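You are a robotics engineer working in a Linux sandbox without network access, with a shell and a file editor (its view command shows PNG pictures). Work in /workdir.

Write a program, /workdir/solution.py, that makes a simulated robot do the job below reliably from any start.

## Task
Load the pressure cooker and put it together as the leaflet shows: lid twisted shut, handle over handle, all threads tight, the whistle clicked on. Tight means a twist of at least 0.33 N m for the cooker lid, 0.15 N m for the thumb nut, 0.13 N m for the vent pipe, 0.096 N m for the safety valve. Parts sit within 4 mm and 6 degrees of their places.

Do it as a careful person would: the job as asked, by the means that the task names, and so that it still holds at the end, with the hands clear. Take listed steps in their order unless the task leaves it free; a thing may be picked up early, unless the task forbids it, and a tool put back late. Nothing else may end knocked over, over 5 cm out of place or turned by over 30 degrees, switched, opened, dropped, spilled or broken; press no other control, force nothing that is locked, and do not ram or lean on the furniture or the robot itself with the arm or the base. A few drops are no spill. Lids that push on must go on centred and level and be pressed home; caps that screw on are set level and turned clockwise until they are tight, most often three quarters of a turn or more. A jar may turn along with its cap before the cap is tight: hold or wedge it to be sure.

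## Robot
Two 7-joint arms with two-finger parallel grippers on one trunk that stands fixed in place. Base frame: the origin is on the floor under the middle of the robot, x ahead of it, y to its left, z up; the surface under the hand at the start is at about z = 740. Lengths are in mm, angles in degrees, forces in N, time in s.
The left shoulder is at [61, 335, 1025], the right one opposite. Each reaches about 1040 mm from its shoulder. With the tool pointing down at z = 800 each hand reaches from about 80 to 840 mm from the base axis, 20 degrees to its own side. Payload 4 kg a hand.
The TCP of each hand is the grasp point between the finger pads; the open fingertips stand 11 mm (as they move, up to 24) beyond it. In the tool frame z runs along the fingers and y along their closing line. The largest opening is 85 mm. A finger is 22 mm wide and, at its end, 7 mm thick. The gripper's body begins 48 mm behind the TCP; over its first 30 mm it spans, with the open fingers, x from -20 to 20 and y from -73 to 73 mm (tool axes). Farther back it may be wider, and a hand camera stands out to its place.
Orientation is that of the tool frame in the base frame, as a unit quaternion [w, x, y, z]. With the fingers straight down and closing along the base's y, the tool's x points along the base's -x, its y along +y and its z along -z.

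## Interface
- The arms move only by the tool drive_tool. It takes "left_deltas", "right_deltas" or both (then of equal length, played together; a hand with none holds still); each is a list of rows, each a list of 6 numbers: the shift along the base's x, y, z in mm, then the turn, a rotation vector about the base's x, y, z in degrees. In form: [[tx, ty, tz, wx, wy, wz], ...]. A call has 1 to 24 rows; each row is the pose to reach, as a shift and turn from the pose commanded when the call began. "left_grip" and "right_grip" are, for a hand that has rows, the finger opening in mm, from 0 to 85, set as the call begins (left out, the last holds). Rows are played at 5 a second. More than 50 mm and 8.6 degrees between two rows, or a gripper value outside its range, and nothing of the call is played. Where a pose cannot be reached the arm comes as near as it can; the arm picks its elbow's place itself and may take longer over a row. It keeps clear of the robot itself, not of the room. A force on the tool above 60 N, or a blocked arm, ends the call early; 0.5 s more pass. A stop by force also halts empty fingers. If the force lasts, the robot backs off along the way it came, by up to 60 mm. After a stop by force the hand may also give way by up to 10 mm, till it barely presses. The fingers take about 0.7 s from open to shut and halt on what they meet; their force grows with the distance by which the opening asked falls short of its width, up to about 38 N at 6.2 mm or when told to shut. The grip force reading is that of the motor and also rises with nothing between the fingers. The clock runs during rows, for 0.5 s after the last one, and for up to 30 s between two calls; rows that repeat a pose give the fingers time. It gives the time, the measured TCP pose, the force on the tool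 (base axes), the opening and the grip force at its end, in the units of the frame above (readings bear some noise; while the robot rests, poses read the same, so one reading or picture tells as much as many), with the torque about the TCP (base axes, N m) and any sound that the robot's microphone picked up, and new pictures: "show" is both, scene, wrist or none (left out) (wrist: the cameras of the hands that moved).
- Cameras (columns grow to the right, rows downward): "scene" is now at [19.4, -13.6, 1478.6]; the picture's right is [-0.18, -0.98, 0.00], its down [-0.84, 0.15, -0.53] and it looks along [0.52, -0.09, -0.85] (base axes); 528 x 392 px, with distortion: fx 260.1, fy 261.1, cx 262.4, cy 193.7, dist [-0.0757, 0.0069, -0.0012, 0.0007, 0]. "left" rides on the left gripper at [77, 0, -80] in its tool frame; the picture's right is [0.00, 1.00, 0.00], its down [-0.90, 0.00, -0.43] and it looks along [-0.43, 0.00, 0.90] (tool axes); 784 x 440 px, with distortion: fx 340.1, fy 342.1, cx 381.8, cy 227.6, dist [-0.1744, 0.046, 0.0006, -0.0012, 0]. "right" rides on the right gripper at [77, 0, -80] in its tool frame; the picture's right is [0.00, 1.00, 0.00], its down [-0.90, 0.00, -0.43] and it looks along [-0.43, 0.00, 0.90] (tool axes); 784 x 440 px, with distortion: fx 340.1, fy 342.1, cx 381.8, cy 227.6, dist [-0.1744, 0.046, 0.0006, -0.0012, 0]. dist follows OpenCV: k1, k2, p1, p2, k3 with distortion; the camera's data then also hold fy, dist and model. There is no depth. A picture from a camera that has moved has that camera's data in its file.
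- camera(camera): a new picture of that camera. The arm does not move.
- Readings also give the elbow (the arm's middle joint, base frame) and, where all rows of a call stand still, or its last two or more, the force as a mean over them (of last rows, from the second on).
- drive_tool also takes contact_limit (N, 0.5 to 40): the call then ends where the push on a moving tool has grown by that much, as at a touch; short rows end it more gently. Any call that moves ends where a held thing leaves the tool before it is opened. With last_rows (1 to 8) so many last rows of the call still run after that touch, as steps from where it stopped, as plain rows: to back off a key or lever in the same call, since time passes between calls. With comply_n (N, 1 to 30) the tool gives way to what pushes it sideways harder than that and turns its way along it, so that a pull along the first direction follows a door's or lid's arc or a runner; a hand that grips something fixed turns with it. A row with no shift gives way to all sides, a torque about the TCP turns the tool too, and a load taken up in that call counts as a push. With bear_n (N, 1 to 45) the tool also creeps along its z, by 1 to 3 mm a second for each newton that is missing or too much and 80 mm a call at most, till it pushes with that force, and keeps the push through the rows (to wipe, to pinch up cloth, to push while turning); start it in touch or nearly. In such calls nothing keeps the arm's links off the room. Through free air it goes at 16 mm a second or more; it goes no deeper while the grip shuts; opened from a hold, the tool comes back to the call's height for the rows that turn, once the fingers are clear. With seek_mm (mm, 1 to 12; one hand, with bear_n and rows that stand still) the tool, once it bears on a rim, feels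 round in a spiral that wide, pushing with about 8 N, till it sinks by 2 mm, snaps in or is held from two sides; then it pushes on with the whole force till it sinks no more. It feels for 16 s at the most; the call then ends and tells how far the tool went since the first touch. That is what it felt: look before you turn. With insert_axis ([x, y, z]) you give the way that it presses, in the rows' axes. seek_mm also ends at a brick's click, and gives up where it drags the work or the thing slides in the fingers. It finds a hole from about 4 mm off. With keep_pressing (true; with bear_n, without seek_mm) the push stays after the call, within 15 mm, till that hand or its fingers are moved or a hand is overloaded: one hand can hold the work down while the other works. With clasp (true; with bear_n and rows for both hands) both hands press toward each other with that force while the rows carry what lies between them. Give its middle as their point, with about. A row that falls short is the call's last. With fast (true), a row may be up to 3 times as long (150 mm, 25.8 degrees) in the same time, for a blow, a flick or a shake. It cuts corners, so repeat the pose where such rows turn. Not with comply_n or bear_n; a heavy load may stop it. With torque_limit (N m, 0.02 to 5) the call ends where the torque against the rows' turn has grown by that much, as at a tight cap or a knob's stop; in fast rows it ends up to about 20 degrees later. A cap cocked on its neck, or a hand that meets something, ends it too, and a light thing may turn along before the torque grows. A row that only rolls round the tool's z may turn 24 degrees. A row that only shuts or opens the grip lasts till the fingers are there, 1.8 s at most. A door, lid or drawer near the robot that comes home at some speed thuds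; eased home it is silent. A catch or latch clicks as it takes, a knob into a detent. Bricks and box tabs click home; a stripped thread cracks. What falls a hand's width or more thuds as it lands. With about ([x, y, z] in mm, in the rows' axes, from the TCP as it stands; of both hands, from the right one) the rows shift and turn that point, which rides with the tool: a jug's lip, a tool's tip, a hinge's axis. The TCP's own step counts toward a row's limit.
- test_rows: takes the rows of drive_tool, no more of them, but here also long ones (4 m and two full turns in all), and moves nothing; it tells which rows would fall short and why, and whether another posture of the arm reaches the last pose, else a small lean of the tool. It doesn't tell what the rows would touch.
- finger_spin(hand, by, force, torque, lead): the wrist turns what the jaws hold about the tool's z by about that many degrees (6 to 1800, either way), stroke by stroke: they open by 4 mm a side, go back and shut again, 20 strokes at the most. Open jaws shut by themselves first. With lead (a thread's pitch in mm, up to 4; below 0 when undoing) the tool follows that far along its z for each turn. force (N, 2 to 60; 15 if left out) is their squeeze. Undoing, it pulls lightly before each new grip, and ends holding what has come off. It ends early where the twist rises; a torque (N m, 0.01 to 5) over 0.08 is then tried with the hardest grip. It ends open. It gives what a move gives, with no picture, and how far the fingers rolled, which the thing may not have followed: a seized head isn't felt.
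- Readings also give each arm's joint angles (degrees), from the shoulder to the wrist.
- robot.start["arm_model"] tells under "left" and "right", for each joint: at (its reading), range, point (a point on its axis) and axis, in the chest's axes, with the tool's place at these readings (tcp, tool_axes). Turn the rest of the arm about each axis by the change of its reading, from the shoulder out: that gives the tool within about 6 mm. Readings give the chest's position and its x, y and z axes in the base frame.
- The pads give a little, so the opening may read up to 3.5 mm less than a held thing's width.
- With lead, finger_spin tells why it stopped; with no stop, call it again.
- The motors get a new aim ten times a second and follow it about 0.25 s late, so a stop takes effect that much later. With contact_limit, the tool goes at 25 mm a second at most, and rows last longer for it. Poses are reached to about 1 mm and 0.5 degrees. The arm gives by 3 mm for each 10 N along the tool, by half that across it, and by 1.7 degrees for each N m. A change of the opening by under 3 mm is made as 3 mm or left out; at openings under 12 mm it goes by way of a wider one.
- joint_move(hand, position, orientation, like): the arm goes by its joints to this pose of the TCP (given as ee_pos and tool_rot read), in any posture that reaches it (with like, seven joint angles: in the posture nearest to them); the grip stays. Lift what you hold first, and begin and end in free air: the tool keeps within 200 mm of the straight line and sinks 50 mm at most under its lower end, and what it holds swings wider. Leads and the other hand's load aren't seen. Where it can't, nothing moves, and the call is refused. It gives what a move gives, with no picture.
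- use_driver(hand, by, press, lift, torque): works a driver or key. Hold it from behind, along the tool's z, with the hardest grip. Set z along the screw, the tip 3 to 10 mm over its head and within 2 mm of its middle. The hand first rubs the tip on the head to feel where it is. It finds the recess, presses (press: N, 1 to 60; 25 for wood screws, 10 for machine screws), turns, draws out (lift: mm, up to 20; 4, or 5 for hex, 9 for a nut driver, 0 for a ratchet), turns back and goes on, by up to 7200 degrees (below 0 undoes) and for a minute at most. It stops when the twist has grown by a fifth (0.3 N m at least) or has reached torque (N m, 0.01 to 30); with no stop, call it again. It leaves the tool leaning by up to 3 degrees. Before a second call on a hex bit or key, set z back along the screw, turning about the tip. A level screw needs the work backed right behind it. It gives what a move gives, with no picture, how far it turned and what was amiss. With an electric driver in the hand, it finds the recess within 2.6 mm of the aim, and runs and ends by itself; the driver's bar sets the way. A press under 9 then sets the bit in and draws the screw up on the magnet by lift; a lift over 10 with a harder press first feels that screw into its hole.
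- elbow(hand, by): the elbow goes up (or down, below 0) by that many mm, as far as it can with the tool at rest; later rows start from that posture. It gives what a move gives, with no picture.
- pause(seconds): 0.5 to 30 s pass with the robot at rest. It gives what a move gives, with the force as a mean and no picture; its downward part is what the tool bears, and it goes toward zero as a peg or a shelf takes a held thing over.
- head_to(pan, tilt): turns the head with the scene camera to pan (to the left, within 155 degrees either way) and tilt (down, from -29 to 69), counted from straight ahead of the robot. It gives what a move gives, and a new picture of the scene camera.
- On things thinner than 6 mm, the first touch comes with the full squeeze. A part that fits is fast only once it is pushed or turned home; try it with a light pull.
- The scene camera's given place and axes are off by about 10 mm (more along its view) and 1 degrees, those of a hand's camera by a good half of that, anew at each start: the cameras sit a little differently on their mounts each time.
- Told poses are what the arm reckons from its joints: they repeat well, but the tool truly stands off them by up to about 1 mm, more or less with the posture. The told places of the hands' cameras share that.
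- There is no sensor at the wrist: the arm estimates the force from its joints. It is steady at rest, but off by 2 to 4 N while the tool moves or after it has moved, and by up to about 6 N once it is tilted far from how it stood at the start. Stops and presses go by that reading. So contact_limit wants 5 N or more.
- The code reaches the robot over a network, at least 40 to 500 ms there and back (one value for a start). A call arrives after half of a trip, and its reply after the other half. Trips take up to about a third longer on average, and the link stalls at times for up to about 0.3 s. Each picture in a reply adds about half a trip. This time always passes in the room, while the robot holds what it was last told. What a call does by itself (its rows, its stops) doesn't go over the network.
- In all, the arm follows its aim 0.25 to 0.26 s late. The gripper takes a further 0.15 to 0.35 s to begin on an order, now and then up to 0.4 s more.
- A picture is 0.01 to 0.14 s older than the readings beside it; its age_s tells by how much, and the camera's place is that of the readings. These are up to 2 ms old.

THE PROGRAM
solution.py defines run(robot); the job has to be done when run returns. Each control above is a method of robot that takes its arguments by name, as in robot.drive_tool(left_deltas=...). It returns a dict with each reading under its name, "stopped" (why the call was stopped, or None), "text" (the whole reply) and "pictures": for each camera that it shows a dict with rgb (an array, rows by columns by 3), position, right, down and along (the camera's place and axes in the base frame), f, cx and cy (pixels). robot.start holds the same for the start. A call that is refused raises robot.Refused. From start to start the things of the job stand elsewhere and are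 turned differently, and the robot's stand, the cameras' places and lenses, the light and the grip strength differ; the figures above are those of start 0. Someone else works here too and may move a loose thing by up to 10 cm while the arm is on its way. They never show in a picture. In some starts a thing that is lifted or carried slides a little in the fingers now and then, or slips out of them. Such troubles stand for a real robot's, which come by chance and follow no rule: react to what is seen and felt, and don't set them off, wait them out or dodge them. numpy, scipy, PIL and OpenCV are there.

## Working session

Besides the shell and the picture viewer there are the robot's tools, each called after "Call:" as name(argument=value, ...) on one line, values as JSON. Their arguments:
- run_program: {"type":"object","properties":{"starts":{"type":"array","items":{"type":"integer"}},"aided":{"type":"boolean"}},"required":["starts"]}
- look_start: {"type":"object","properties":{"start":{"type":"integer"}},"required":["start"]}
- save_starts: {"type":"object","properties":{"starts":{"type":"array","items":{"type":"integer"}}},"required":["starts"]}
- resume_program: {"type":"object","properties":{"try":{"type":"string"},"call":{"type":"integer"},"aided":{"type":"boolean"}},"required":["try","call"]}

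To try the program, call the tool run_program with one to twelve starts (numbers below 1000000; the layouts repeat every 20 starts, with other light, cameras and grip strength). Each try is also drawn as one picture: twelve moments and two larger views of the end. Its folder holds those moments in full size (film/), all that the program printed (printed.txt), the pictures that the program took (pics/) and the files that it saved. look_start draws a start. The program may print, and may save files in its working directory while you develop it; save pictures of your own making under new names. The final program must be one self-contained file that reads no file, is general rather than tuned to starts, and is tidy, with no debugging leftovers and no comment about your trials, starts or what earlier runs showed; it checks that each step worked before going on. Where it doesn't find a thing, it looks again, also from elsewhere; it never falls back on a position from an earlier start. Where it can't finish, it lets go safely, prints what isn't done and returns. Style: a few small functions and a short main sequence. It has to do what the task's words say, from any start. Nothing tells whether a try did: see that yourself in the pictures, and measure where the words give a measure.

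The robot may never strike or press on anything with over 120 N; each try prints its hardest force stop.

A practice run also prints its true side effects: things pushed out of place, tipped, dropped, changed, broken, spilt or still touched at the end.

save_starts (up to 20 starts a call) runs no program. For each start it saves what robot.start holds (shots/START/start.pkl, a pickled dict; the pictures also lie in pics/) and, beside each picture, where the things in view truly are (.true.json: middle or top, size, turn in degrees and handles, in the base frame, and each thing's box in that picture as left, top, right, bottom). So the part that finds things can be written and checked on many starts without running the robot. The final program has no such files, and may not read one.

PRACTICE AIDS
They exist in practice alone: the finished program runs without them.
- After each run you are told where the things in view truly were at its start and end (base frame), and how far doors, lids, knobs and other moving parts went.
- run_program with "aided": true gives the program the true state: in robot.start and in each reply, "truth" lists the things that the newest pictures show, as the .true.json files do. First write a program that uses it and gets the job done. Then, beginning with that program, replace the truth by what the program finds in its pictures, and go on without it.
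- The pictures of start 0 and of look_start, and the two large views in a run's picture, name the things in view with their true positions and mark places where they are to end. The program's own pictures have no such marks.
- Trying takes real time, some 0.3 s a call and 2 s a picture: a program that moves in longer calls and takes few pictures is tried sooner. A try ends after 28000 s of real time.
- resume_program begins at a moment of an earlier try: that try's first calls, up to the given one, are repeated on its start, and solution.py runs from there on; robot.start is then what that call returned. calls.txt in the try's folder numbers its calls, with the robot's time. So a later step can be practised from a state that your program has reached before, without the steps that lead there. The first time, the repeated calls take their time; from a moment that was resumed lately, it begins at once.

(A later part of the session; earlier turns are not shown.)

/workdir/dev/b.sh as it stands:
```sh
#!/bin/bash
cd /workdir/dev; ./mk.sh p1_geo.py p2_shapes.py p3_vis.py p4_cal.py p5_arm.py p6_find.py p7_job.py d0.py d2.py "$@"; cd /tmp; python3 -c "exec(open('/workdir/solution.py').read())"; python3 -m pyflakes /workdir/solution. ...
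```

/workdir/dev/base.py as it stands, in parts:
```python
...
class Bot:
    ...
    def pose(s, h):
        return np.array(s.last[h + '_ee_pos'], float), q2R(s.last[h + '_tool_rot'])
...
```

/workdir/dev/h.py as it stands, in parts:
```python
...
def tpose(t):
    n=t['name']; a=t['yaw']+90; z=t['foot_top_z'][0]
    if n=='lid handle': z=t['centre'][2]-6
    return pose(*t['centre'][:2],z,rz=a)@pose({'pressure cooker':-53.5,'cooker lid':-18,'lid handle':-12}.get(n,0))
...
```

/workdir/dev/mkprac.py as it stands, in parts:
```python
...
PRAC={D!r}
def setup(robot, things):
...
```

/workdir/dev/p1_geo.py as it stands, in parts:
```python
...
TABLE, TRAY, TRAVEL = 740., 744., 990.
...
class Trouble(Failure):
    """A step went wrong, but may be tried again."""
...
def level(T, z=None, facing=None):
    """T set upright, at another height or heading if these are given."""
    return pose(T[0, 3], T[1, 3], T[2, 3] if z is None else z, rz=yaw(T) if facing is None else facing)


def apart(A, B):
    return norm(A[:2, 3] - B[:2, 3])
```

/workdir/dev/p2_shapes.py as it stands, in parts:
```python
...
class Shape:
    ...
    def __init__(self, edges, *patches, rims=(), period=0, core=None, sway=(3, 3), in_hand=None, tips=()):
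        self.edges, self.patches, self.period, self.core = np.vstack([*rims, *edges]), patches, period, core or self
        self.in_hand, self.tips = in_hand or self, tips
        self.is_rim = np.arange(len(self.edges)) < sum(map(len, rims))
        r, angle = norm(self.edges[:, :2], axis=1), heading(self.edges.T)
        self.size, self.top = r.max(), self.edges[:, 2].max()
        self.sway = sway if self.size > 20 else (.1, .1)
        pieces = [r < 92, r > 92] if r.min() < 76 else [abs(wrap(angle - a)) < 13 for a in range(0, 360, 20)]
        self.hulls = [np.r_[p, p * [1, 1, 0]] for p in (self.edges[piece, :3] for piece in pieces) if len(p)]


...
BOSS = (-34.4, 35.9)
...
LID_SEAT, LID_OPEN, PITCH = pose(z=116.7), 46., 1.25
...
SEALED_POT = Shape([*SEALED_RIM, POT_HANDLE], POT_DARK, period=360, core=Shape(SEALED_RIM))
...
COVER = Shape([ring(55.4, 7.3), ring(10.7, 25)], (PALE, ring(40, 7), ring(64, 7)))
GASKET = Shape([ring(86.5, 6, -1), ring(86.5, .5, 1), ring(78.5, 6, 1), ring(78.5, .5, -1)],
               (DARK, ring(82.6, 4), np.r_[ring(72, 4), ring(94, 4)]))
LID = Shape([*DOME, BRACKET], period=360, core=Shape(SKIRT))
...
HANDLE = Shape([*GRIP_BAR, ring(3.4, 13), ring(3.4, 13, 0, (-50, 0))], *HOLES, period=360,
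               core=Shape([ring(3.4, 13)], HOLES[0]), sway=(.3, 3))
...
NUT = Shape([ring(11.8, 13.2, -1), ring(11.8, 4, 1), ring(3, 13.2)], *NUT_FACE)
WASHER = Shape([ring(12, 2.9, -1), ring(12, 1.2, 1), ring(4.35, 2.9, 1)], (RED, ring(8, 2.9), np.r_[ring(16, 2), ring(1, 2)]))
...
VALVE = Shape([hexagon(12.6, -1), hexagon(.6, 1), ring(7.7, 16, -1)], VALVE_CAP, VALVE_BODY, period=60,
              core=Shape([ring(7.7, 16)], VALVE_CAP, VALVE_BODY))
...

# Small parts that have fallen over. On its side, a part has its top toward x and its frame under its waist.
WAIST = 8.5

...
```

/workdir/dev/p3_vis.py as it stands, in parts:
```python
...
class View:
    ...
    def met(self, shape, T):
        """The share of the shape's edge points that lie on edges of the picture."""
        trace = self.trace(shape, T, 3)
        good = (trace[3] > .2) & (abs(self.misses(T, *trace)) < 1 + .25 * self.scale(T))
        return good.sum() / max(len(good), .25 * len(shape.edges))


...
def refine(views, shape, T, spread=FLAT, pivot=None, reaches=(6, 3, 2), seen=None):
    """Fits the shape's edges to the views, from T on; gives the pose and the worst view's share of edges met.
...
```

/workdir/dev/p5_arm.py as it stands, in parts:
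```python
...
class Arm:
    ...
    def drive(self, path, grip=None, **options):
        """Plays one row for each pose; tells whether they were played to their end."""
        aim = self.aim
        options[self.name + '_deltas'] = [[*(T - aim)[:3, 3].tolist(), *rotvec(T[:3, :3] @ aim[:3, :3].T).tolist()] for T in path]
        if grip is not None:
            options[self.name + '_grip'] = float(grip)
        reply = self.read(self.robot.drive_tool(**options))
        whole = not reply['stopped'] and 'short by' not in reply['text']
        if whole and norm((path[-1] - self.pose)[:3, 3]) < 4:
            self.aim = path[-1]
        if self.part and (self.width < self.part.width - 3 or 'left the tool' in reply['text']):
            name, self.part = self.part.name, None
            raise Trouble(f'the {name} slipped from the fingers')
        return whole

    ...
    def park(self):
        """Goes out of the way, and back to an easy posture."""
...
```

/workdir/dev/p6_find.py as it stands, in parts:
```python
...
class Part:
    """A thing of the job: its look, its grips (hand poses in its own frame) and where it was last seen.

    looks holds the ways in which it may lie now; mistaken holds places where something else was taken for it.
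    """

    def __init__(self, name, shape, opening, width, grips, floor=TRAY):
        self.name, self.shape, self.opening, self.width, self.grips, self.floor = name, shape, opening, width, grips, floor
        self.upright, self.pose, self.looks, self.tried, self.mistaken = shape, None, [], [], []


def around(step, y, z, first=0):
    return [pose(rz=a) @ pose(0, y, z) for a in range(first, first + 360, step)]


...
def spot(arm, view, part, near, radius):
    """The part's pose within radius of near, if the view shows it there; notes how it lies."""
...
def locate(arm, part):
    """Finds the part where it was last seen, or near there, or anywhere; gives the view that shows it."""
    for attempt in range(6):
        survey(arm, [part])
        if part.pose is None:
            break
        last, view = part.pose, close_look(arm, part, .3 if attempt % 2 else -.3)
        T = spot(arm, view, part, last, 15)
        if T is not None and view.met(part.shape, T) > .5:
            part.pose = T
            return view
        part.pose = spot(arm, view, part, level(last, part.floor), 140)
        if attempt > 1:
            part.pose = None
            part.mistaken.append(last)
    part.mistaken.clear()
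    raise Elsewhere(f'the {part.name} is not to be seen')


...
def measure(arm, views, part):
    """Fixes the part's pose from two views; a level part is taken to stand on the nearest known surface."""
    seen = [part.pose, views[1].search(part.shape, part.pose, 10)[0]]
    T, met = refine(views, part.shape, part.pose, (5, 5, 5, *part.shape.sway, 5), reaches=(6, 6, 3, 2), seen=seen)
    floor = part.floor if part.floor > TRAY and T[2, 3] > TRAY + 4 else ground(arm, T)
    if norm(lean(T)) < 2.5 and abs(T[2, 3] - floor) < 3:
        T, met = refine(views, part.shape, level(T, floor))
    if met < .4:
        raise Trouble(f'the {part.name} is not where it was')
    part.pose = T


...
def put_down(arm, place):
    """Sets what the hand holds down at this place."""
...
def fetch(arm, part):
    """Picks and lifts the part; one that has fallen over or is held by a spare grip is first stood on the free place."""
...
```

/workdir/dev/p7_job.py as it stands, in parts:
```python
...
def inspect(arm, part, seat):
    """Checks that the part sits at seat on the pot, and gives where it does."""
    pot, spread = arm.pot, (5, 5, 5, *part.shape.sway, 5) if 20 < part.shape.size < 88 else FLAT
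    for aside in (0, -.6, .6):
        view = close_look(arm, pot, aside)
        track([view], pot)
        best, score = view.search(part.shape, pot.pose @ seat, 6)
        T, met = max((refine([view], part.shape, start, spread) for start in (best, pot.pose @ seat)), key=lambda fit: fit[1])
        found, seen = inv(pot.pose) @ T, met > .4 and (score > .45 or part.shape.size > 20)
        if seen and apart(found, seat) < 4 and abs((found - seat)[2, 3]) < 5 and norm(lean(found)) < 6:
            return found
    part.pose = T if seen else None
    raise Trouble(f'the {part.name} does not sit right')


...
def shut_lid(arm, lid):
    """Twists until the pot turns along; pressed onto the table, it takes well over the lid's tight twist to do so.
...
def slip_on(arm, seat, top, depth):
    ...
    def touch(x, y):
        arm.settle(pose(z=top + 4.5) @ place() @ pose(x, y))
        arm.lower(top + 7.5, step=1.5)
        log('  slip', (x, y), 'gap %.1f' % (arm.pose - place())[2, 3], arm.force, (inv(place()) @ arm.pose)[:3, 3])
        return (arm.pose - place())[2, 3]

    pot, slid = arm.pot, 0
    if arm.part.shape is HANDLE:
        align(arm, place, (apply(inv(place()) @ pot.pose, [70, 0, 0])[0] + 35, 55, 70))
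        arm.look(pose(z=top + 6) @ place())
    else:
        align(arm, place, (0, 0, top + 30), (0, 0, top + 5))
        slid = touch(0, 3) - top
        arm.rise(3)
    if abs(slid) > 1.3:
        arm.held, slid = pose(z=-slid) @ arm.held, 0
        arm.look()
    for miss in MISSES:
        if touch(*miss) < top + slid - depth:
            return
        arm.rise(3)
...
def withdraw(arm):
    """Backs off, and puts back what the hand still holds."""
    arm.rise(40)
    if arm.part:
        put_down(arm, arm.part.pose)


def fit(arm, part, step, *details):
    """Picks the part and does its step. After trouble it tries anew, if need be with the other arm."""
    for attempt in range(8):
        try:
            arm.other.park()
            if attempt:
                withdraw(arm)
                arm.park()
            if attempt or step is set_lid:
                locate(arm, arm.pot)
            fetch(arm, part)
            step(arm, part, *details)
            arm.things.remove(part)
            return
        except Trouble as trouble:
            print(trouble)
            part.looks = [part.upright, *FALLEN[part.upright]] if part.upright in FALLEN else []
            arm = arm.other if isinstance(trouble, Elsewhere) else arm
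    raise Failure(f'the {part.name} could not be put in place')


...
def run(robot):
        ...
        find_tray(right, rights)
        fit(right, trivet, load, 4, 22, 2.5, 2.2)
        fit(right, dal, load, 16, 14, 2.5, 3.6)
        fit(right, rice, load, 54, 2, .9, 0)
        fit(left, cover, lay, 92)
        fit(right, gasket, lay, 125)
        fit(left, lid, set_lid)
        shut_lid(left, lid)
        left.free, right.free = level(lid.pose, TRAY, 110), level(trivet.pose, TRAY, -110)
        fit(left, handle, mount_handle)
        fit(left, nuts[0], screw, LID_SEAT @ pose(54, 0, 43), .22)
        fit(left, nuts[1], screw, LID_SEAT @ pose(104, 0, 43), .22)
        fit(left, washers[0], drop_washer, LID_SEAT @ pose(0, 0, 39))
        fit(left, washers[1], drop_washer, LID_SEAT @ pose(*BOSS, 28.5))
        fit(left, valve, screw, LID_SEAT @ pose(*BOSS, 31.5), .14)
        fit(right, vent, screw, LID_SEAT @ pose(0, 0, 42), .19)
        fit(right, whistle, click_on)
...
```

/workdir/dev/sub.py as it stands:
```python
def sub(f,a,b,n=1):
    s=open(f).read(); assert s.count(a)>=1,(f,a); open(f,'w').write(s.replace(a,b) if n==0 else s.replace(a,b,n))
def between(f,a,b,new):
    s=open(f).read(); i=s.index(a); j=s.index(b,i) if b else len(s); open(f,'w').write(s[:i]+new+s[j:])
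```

```bash
cd /workdir/dev; mkdir -p bak056; cp p?_*.py bak056/; cat > z10.py <<'E'
from sub import *
sub('p2_shapes.py','''        self.sway = sway if self.size > 20 else (.1, .1)
''','''        self.sway = sway if self.size > 20 else (.1, .1)
        self.loose = 5, 5, 5, *self.sway, 5
''')
sub('p2_shapes.py','''
# Small parts that have fallen over.''','''ON_POT = {COVER: 92, GASKET: 125, LID: 117}

# Small parts that have fallen over.''')
sub('p5_arm.py','''            name, self.part = self.part.name, None
            raise Trouble(f'the {name} slipped from the fingers')
''','''            part, self.part = self.part, None
            if part.shape in ON_POT and apart(self.pose @ self.held, self.pot.pose) < 90:
                part.pose = level(self.pose @ self.held, TABLE + ON_POT[part.shape])
            raise Trouble(f'the {part.name} slipped from the fingers')
''')
sub('p6_find.py','''    looks holds the ways in which it may lie now; mistaken holds places where something else was taken for it.
''','''    home is where it was first picked; looks holds the ways in which it may lie now; mistaken holds places
    where something else was taken for it.
''')
sub('p6_find.py','''        self.upright, self.pose, self.looks, self.tried, self.mistaken = shape, None, [], [], []
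''','''        self.upright, self.pose, self.home, self.looks, self.tried, self.mistaken = shape, None, None, [], [], []
''')
sub('p6_find.py','''        T = spot(arm, view, part, last, 15)
''','''        T = spot(arm, view, part, last, 50 if part.shape in ON_POT and last[2, 3] > TRAY + 50 else 15)
        if T is not None and part is not arm.pot and part.shape.size > 20 and view.met(part.shape, T) < .6:
            T = refine([view], part.shape, T, part.shape.loose, reaches=(16, 8, 4, 2))[0]
''')
sub('p6_find.py',"(5, 5, 5, *part.shape.sway, 5), reaches=(6, 6, 3, 2)","part.shape.loose, reaches=(6, 6, 3, 2)")
sub('p6_find.py','''    part.pose = T


def drag''','''    part.pose, part.home = T, T if part.home is None else part.home


def drag''')
sub('p7_job.py',"(5, 5, 5, *part.shape.sway, 5) if 20","part.shape.loose if 20")
sub('p7_job.py',"touch(0, 3)","touch(0, 4.5)")
sub('p7_job.py','''def fit(arm''','''def find_pot(arm, part):
    """Finds the pot anew; a lid that has fallen onto it is first taken back."""
    if part.shape is LID and part.pose is not None and part.pose[2, 3] > TRAY + 50:
        fetch(arm, part)
        put_down(arm, part.home)
    locate(arm, arm.pot)


def fit(arm''')
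sub('p7_job.py','''            if attempt or step is set_lid:
                locate(arm, arm.pot)
''','''            if attempt or step is set_lid:
                find_pot(arm, part)
''')
sub('p7_job.py',"level(lid.pose, TRAY, 110), level(trivet.pose, TRAY, -110)","level(lid.home, TRAY, 110), level(trivet.home, TRAY, -110)")
E
PYTHONPATH=. python3 z10.py; cat mkprac.py; cat body_w.py; sed -n 1,400p ../runs/056_start268/calls.txt | grep -n "" | sed -n 205,222p | cut -c1-140
```

```text
# mkprac.py body.py run [run ...] -> prac.py with the calibration of these runs; prints the call before the first nut
import sys,re
exec(open('/workdir/dev/h.py').read())
D={}
for run in sys.argv[2:]:
    run,_,call=run.partition(':')
    call=int(call or re.search(r'== thumb nut #(\d+)',open(f'/workdir/runs/{run}/dev.txt').read()).group(1)); M={};TR={}
    for n in vnums(run):
        d=pickle.load(open(f'/workdir/runs/{run}/v{n:04d}.pkl','rb')); M[d['arm']]=d['mount'].tolist()
        for t in d['truth']:
            if n<=call: TR[t['name']]=t
            if n<60 and t['name'] in('cooker lid','ring trivet') and t['centre'][2]<775: TR['0'+t['name']]=t
            if 'tray' in t['name']: TR[t['name']]=t
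    clock=float(open(f'/workdir/runs/{run}/calls.txt').read().split('\n')[call-1].split()[1])
    D[clock]=(M,{k:{a:v[a] for a in('name','centre','yaw','tilt','foot_top_z','size')} for k,v in TR.items() if 'tray' in k or 'cooker' in k or k[0]=='0'}); print(run,call,clock)
open('/workdir/dev/prac.py','w').write(f'''
PRAC={D!r}
def setup(robot, things):
    MOUNTS, TR = PRAC[min(PRAC, key=lambda c: abs(c - robot.start['clock']))]
    G['r'] = robot = Spy(robot)
    pot = Part('pot', HANDLED_POT, 30, 12, [], TABLE); pot.pose = level(tpose(TR['cooker lid']), TABLE)
    left, right = Arm(robot, 'left', pot, things), Arm(robot, 'right', pot, things)
    left.other, right.other = right, left
    for arm, tray, free in ((left, 'cooker lid tray', '0cooker lid'), (right, 'cooker pans tray', '0ring trivet')):
        arm.mount = np.array(MOUNTS[arm.name]); arm.tray = level(tpose(TR[tray]), TABLE)
        arm.free = level(tpose(TR[free]), TRAY, 110 * arm.side)
    return robot, pot, left, right
'''+open(sys.argv[1]).read())
def run(robot):
    things = []
    robot, pot, left, right = setup(robot, things)
    washers = [Part('washer', WASHER, 38, 23.8, around(180, 0, 19, 90), 752) for _ in range(2)]
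    valve = Part('safety valve', VALVE, 36, 21, around(60, 0, 26.3))
    washers[0].pose, washers[1].pose, valve.pose = pose(305, 462, 752), pose(321, 398, 752), pose(312, 356, 744)
    things += [*washers, valve]
    try:
        left.rise(40); left.park(); locate(left, pot)
        fit(left, washers[0], drop_washer, LID_SEAT @ pose(0, 0, 39))
        fit(left, washers[1], drop_washer, LID_SEAT @ pose(*BOSS, 28.5))
    except Failure as e:
        print(e)
205:205 336.9 s camera
206:206 339.0 s drive_tool
207:207 339.1 s camera
208:208 342.4 s drive_tool
209:209 342.4 s camera
210:210 347.4 s drive_tool
211:211 347.5 s camera
212:212 353.1 s drive_tool
213:213 353.2 s camera
214:214 356.5 s drive_tool
215:215 356.6 s camera
216:216 360.8 s drive_tool
217:217 360.9 s camera
218:218 364.7 s drive_tool
219:219 364.8 s camera
220:220 368.3 s drive_tool
221:221 368.4 s camera
222:222 373.1 s drive_tool
```

```bash
cd /workdir/dev; cat > body_lid.py <<'E'
def run(robot):
    things = []
    robot, pot, left, right = setup(robot, things)
    TR = PRAC[min(PRAC, key=lambda c: abs(c - robot.start['clock']))][1]
    pot.shape, pot.pose = SEALED_POT, level(tpose(TR['pressure cooker']), TABLE)
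    first = robot.start['clock'] < 300
    lid = Part('lid', LID, 44, 29, [pose(z=52, rz=225)])
    handle = Part('handle', HANDLE, 45, 28.1, [pose(12, 0, 25.5, rz=a) for a in (0, 180)], 752)
    nuts = [Part('thumb nut', NUT, 38, 24, around(15, 0, 26.3)) for _ in range(2)]
    washers = [Part('washer', WASHER, 38, 23.8, around(180, 0, 19, 90), 752) for _ in range(2)]
    valve = Part('safety valve', VALVE, 36, 21, around(60, 0, 26.3))
    at = ([(587, 211, 752, 0), (456, 386, 744, 0), (456, 438, 744, 0), (403, 390, 752, 0), (403, 442, 752, 0), (455, 323, 744, 28)] if first else
          [(640, 201, 752, -3), (517, 381, 744, 0), (519, 433, 744, 0), (464, 386, 752, 0), (466, 438, 752, 0), (476, 331, 744, 0)])
    for p, a in zip((handle, *nuts, *washers, valve), at): p.pose = pose(*a[:3], rz=a[3])
    lid.pose = lid.home = level(tpose(TR['0cooker lid']), TRAY)
    things += [lid, *washers, *nuts, valve, handle]
    left.held = pose(z=-52, rz=135)
    if apart(left.pose, pot.pose) < 90: lid.pose = level(left.pose @ left.held, TABLE + 117)
    real = globals()['find_pot']
    def once(arm, part):
        globals()['find_pot'] = real
        raise Trouble('slipped')
    globals()['find_pot'] = once
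    try:
        fit(left, lid, set_lid)
        shut_lid(left, lid)
        fit(left, handle, mount_handle)
        if first:
            fit(left, washers[1], drop_washer, LID_SEAT @ pose(*BOSS, 28.5))
            fit(left, valve, screw, LID_SEAT @ pose(*BOSS, 31.5), .14)
    except Failure as e:
        print(e)
    withdraw(left); left.park()
E
python3 mkprac.py body_lid.py 056_start268:176 056_start281:209 && ./b.sh prac.py
```

```text
056_start268 176 274.9
056_start281 209 396.7
```

Call:
resume_program(try="056_start268", call=176, aided=true)

```text
start 268: the program ran to its end; ended at 573 s after 125 calls; force stops 0; side effects: none; picture: runs/057_start268/film.png
truly, at the start (base frame, mm): pressure cooker middle [583.0, 6.0, 805.0], turned -105.0 degrees; ring trivet middle [437.0, -223.0, 752.0], turned -91.0 degrees; dal pan middle [596.0, -254.0, 765.0], turned -91.0 degrees; rice pan middle [440.0, -381.0, 765.0], turned -91.0 degrees; pan cover middle [434.0, 238.0, 757.0], turned -90.0 degrees; gasket middle [596.0, -254.0, 755.0], turned -91.0 degrees; lid handle middle [587.0, 199.0, 758.0], turned -90.0 degrees; fibre washer middle [403.0, 442.0, 753.0], turned -90.0 degrees; fibre washer middle [403.0, 390.0, 753.0], turned -90.0 degrees; cooker lid middle [588.0, 352.0, 770.0], turned 180.0 degrees; thumb nut middle [456.0, 438.0, 750.0], turned -90.0 degrees; thumb nut middle [456.0, 386.0, 750.0], turned -90.0 degrees; vent pipe middle [644.0, -413.0, 760.0], turned -91.0 degrees; safety valve middle [455.0, 323.0, 752.0], turned 178.0 degrees; whistle weight middle [569.0, -411.0, 761.0], turned -91.0 degrees; cooker lid tray middle [527.0, 320.0, 746.0], turned -90.0 degrees
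truly, at the end (base frame, mm): pressure cooker middle [585.0, 4.0, 805.0], turned -110.0 degrees; lid handle middle [645.0, -17.0, 894.0], turned -109.0 degrees; fibre washer middle [515.0, 67.0, 887.0], turned 69.0 degrees; fibre washer middle [403.0, 390.0, 753.0], turned -90.0 degrees; cooker lid middle [552.0, 16.0, 883.0], turned -110.0 degrees; thumb nut middle [456.0, 438.0, 750.0], turned -90.0 degrees; thumb nut middle [456.0, 386.0, 750.0], turned -90.0 degrees; vent pipe middle [644.0, -413.0, 760.0], turned -91.0 degrees; safety valve middle [515.0, 68.0, 898.0], turned 49.0 degrees; whistle weight middle [569.0, -411.0, 761.0], turned -91.0 degrees; cooker lid tray middle [528.0, 320.0, 746.0], turned -90.0 degrees; cooker pans tray middle [531.0, -305.0, 746.0], turned -91.0 degrees
slipped
```

Call:
resume_program(try="056_start281", call=209, aided=true)

```text
start 281: the program ran to its end; ended at 560 s after 78 calls; force stops 0; side effects: none; picture: runs/058_start281/film.png
truly, at the start (base frame, mm): pressure cooker middle [592.0, -19.0, 805.0], turned -91.0 degrees; ring trivet middle [488.0, -202.0, 752.0], turned -91.0 degrees; dal pan middle [648.0, -231.0, 765.0], turned -91.0 degrees; rice pan middle [492.0, -360.0, 765.0], turned -91.0 degrees; pan cover middle [489.0, 234.0, 757.0], turned -93.0 degrees; gasket middle [648.0, -231.0, 755.0], turned -91.0 degrees; lid handle middle [640.0, 189.0, 758.0], turned -93.0 degrees; fibre washer middle [466.0, 438.0, 753.0], turned -93.0 degrees; fibre washer middle [464.0, 386.0, 753.0], turned -93.0 degrees; cooker lid middle [647.0, 341.0, 770.0], turned 177.0 degrees; thumb nut middle [519.0, 433.0, 750.0], turned -93.0 degrees; thumb nut middle [517.0, 381.0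, 750.0], turned -93.0 degrees; vent pipe middle [697.0, -390.0, 760.0], turned -91.0 degrees; safety valve middle [476.0, 331.0, 752.0], turned -93.0 degrees; whistle weight middle [622.0, -389.0, 761.0], turned -91.0 degrees; cooker lid tray middle [586.0, 311.0, 746.0], turned -93.0 degrees
truly, at the end (base frame, mm): pressure cooker middle [565.0, -3.0, 805.0], turned -97.0 degrees; lid handle middle [627.0, -11.0, 894.0], turned -97.0 degrees; fibre washer middle [466.0, 438.0, 753.0], turned -93.0 degrees; fibre washer middle [464.0, 386.0, 753.0], turned -93.0 degrees; cooker lid middle [530.0, 1.0, 883.0], turned -97.0 degrees; thumb nut middle [519.0, 433.0, 750.0], turned -93.0 degrees; thumb nut middle [517.0, 381.0, 750.0], turned -93.0 degrees; vent pipe middle [697.0, -390.0, 760.0], turned -91.0 degrees; safety valve middle [476.0, 331.0, 752.0], turned -93.0 degrees; whistle weight middle [622.0, -389.0, 761.0], turned -91.0 degrees; cooker lid tray middle [586.0, 311.0, 746.0], turned -93.0 degrees; cooker pans tray middle [583.0, -283.0, 746.0], turned -91.0 degrees
slipped
```

```bash
cd /workdir/dev && ls -la && wc -l p*.py && cat b.sh mk.sh
```

```text
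total 564
drwxr-xr-x 10 agent agent  4096 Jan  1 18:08 .
drwxr-xr-x  7 agent agent  4096 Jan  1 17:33 ..
-rw-r--r--  1 agent agent  3683 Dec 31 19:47 arm0.py
-rwxr-xr-x  1 agent agent   277 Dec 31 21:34 b.sh
-rw-r--r--  1 agent agent  3729 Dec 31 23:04 ba.py
-rw-r--r--  1 agent agent  2736 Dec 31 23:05 ba2.py
drwxr-xr-x  2 agent agent  4096 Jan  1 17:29 bak026
drwxr-xr-x  2 agent agent  4096 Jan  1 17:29 bak029
drwxr-xr-x  2 agent agent  4096 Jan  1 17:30 bak034
drwxr-xr-x  2 agent agent  4096 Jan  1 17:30 bak041
drwxr-xr-x  2 agent agent  4096 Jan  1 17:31 bak042
drwxr-xr-x  2 agent agent  4096 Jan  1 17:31 bak043
drwxr-xr-x  2 agent agent  4096 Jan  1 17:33 bak049
drwxr-xr-x  2 agent agent  4096 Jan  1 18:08 bak056
-rw-r--r--  1 agent agent  4989 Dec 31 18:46 base.py
-rw-r--r--  1 agent agent  1801 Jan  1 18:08 body_lid.py
-rw-r--r--  1 agent agent   641 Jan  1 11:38 body_w.py
-rw-r--r--  1 agent agent  1323 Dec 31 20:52 c1.py
-rw-r--r--  1 agent agent  2060 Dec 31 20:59 c2.py
-rw-r--r--  1 agent agent  2844 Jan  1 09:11 d0.py
-rw-r--r--  1 agent agent  2403 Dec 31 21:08 d1.py
-rw-r--r--  1 agent agent  2814 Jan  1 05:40 d2.py
-rw-r--r--  1 agent agent  2272 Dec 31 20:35 dbg.py
-rw-r--r--  1 agent agent     0 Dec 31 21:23 dev.txt
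-rwxr-xr-x  1 agent agent   555 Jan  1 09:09 dig.sh
-rw-r--r--  1 agent agent  2433 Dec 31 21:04 dims.py
-rw-r--r--  1 agent agent  1337 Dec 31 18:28 e1.py
-rw-r--r--  1 agent agent  1241 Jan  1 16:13 e10.py
-rw-r--r--  1 agent agent  1131 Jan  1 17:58 e11.py
-rw-r--r--  1 agent agent   374 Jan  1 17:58 e12.py
-rw-r--r--  1 agent agent   761 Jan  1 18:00 e13.py
-rw-r--r--  1 agent agent  1412 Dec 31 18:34 e2.py
-rw-r--r--  1 agent agent  1502 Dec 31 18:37 e3.py
-rw-r--r--  1 agent agent  1890 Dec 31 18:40 e4.py
-rw-r--r--  1 agent agent  1716 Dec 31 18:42 e5.py
-rw-r--r--  1 agent agent  1700 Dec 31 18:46 e6.py
-rw-r--r--  1 agent agent  1110 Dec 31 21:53 e7.py
-rw-r--r--  1 agent agent   519 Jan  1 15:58 e8.py
-rw-r--r--  1 agent agent   849 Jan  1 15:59 e9.py
-rw-r--r--  1 agent agent  2313 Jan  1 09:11 h.py
-rw-r--r--  1 agent agent  1576 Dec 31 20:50 lay.py
-rw-r--r--  1 agent agent  1103 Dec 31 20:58 lay2.py
-rwxr-xr-x  1 agent agent   669 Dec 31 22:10 lg.sh
-rw-r--r--  1 agent agent  2940 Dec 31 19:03 m1.py
-rw-r--r--  1 agent agent  3986 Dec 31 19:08 m2.py
-rw-r--r--  1 agent agent  1784 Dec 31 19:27 m3.py
-rw-r--r--  1 agent agent  2801 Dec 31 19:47 m4.py
-rw-r--r--  1 agent agent  2499 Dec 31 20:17 m5.py
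-rw-r--r--  1 agent agent  3107 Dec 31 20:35 m6.py
-rw-r--r--  1 agent agent   278 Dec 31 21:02 m_left0.pkl
-rw-r--r--  1 agent agent   278 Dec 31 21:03 m_left12.pkl
-rw-r--r--  1 agent agent   278 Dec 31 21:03 m_left18.pkl
-rw-r--r--  1 agent agent   278 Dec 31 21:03 m_left19.pkl
-rw-r--r--  1 agent agent   278 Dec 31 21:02 m_left6.pkl
-rw-r--r--  1 agent agent   278 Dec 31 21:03 m_left7.pkl
-rw-r--r--  1 agent agent   278 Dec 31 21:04 m_right0.pkl
-rw-r--r--  1 agent agent   278 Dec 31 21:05 m_right12.pkl
-rw-r--r--  1 agent agent   278 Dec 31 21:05 m_right18.pkl
-rw-r--r--  1 agent agent   278 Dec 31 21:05 m_right19.pkl
-rw-r--r--  1 agent agent   278 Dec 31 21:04 m_right6.pkl
-rw-r--r--  1 agent agent   278 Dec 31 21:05 m_right7.pkl
-rwxr-xr-x  1 agent agent    44 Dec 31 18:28 mk.sh
-rw-r--r--  1 agent agent  1742 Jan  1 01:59 mkprac.py
-rw-r--r--  1 agent agent   856 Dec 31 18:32 mont.py
-rw-r--r--  1 agent agent   196 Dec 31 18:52 mount_left0.pkl
-rw-r--r--  1 agent agent   196 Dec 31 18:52 mount_left18.pkl
-rw-r--r--  1 agent agent   196 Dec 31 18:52 mount_left19.pkl
-rw-r--r--  1 agent agent   196 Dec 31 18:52 mount_left6.pkl
-rw-r--r--  1 agent agent   196 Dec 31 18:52 mount_left7.pkl
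-rw-r--r--  1 agent agent   196 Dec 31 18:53 mount_right0.pkl
-rw-r--r--  1 agent agent   196 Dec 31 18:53 mount_right19.pkl
-rw-r--r--  1 agent agent   196 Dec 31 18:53 mount_right6.pkl
-rw-r--r--  1 agent agent  1998 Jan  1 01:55 p1_geo.py
-rw-r--r--  1 agent agent  4236 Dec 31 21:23 p2_old.py
-rw-r--r--  1 agent agent  8027 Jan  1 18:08 p2_shapes.py
-rw-r--r--  1 agent agent  8885 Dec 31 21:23 p3_old.py
-rw-r--r--  1 agent agent 10585 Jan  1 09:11 p3_vis.py
-rw-r--r--  1 agent agent  1725 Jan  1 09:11 p4_cal.py
-rw-r--r--  1 agent agent  7732 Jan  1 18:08 p5_arm.py
-rw-r--r--  1 agent agent 10431 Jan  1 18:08 p6_find.py
-rw-r--r--  1 agent agent 16684 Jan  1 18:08 p7_job.py
-rw-r--r--  1 agent agent  5798 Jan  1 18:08 prac.py
-rw-r--r--  1 agent agent  1022 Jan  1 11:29 prac_load.py
-rw-r--r--  1 agent agent   262 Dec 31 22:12 sub.py
-rwxr-xr-x  1 agent agent  1282 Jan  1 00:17 sum.sh
-rw-r--r--  1 agent agent   593 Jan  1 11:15 t1.py
-rw-r--r--  1 agent agent  1403 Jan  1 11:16 t2.py
-rw-r--r--  1 agent agent  1120 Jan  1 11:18 t3.py
-rw-r--r--  1 agent agent  3527 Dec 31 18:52 t4.py
-rw-r--r--  1 agent agent  4164 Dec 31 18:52 t5.py
-rw-r--r--  1 agent agent  3204 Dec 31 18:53 t6.py
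-rw-r--r--  1 agent agent  1136 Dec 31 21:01 u1.py
-rw-r--r--  1 agent agent   861 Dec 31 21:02 u2.py
-rw-r--r--  1 agent agent   796 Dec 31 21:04 u3.py
-rw-r--r--  1 agent agent   471 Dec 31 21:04 u4.py
-rw-r--r--  1 agent agent   326 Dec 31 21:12 u5.py
-rw-r--r--  1 agent agent  1353 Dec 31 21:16 u6.py
-rw-r--r--  1 agent agent   761 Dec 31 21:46 u7.py
-rw-r--r--  1 agent agent  1960 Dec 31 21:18 u8.py
-rw-r--r--  1 agent agent  5692 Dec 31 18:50 v0.py
-rw-r--r--  1 agent agent  6037 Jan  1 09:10 white.pkl
-rw-r--r--  1 agent agent  2159 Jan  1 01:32 x1.py
-rw-r--r--  1 agent agent  1491 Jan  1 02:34 x2.py
-rw-r--r--  1 agent agent   185 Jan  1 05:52 x3.py
-rw-r--r--  1 agent agent   813 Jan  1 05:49 y1.py
-rw-r--r--  1 agent agent   378 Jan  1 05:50 y2.py
-rw-r--r--  1 agent agent   756 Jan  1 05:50 y3.py
-rw-r--r--  1 agent agent   666 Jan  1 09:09 y4.py
-rw-r--r--  1 agent agent  1515 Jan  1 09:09 y5.py
-rw-r--r--  1 agent agent  1448 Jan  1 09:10 y6.py
-rw-r--r--  1 agent agent  1098 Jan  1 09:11 y7.py
-rw-r--r--  1 agent agent   657 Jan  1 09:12 y8.py
-rw-r--r--  1 agent agent   650 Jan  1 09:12 y9.py
-rw-r--r--  1 agent agent  5718 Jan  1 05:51 z1.py
-rw-r--r--  1 agent agent  2752 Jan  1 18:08 z10.py
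-rw-r--r--  1 agent agent  2826 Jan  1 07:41 z2.py
-rw-r--r--  1 agent agent  4087 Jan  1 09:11 z3.py
-rw-r--r--  1 agent agent  1619 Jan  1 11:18 z4.py
-rw-r--r--  1 agent agent   795 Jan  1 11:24 z5.py
-rw-r--r--  1 agent agent  1691 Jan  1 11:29 z6.py
-rw-r--r--  1 agent agent  1457 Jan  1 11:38 z7.py
-rw-r--r--  1 agent agent   274 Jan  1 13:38 z8.py
-rw-r--r--  1 agent agent  1067 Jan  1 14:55 z9.py
   74 p1_geo.py
   76 p2_old.py
  129 p2_shapes.py
  163 p3_old.py
  196 p3_vis.py
   35 p4_cal.py
  155 p5_arm.py
  221 p6_find.py
  405 p7_job.py
   45 prac.py
   22 prac_load.py
 1521 total
#!/bin/bash
cd /workdir/dev; ./mk.sh p1_geo.py p2_shapes.py p3_vis.py p4_cal.py p5_arm.py p6_find.py p7_job.py d0.py d2.py "$@"; cd /tmp; python3 -c "exec(open('/workdir/solution.py').read())"; python3 -m pyflakes /workdir/solution.py 2>/dev/null | grep -v redefinition | head
#!/bin/bash
cat "$@" > /workdir/solution.py
```

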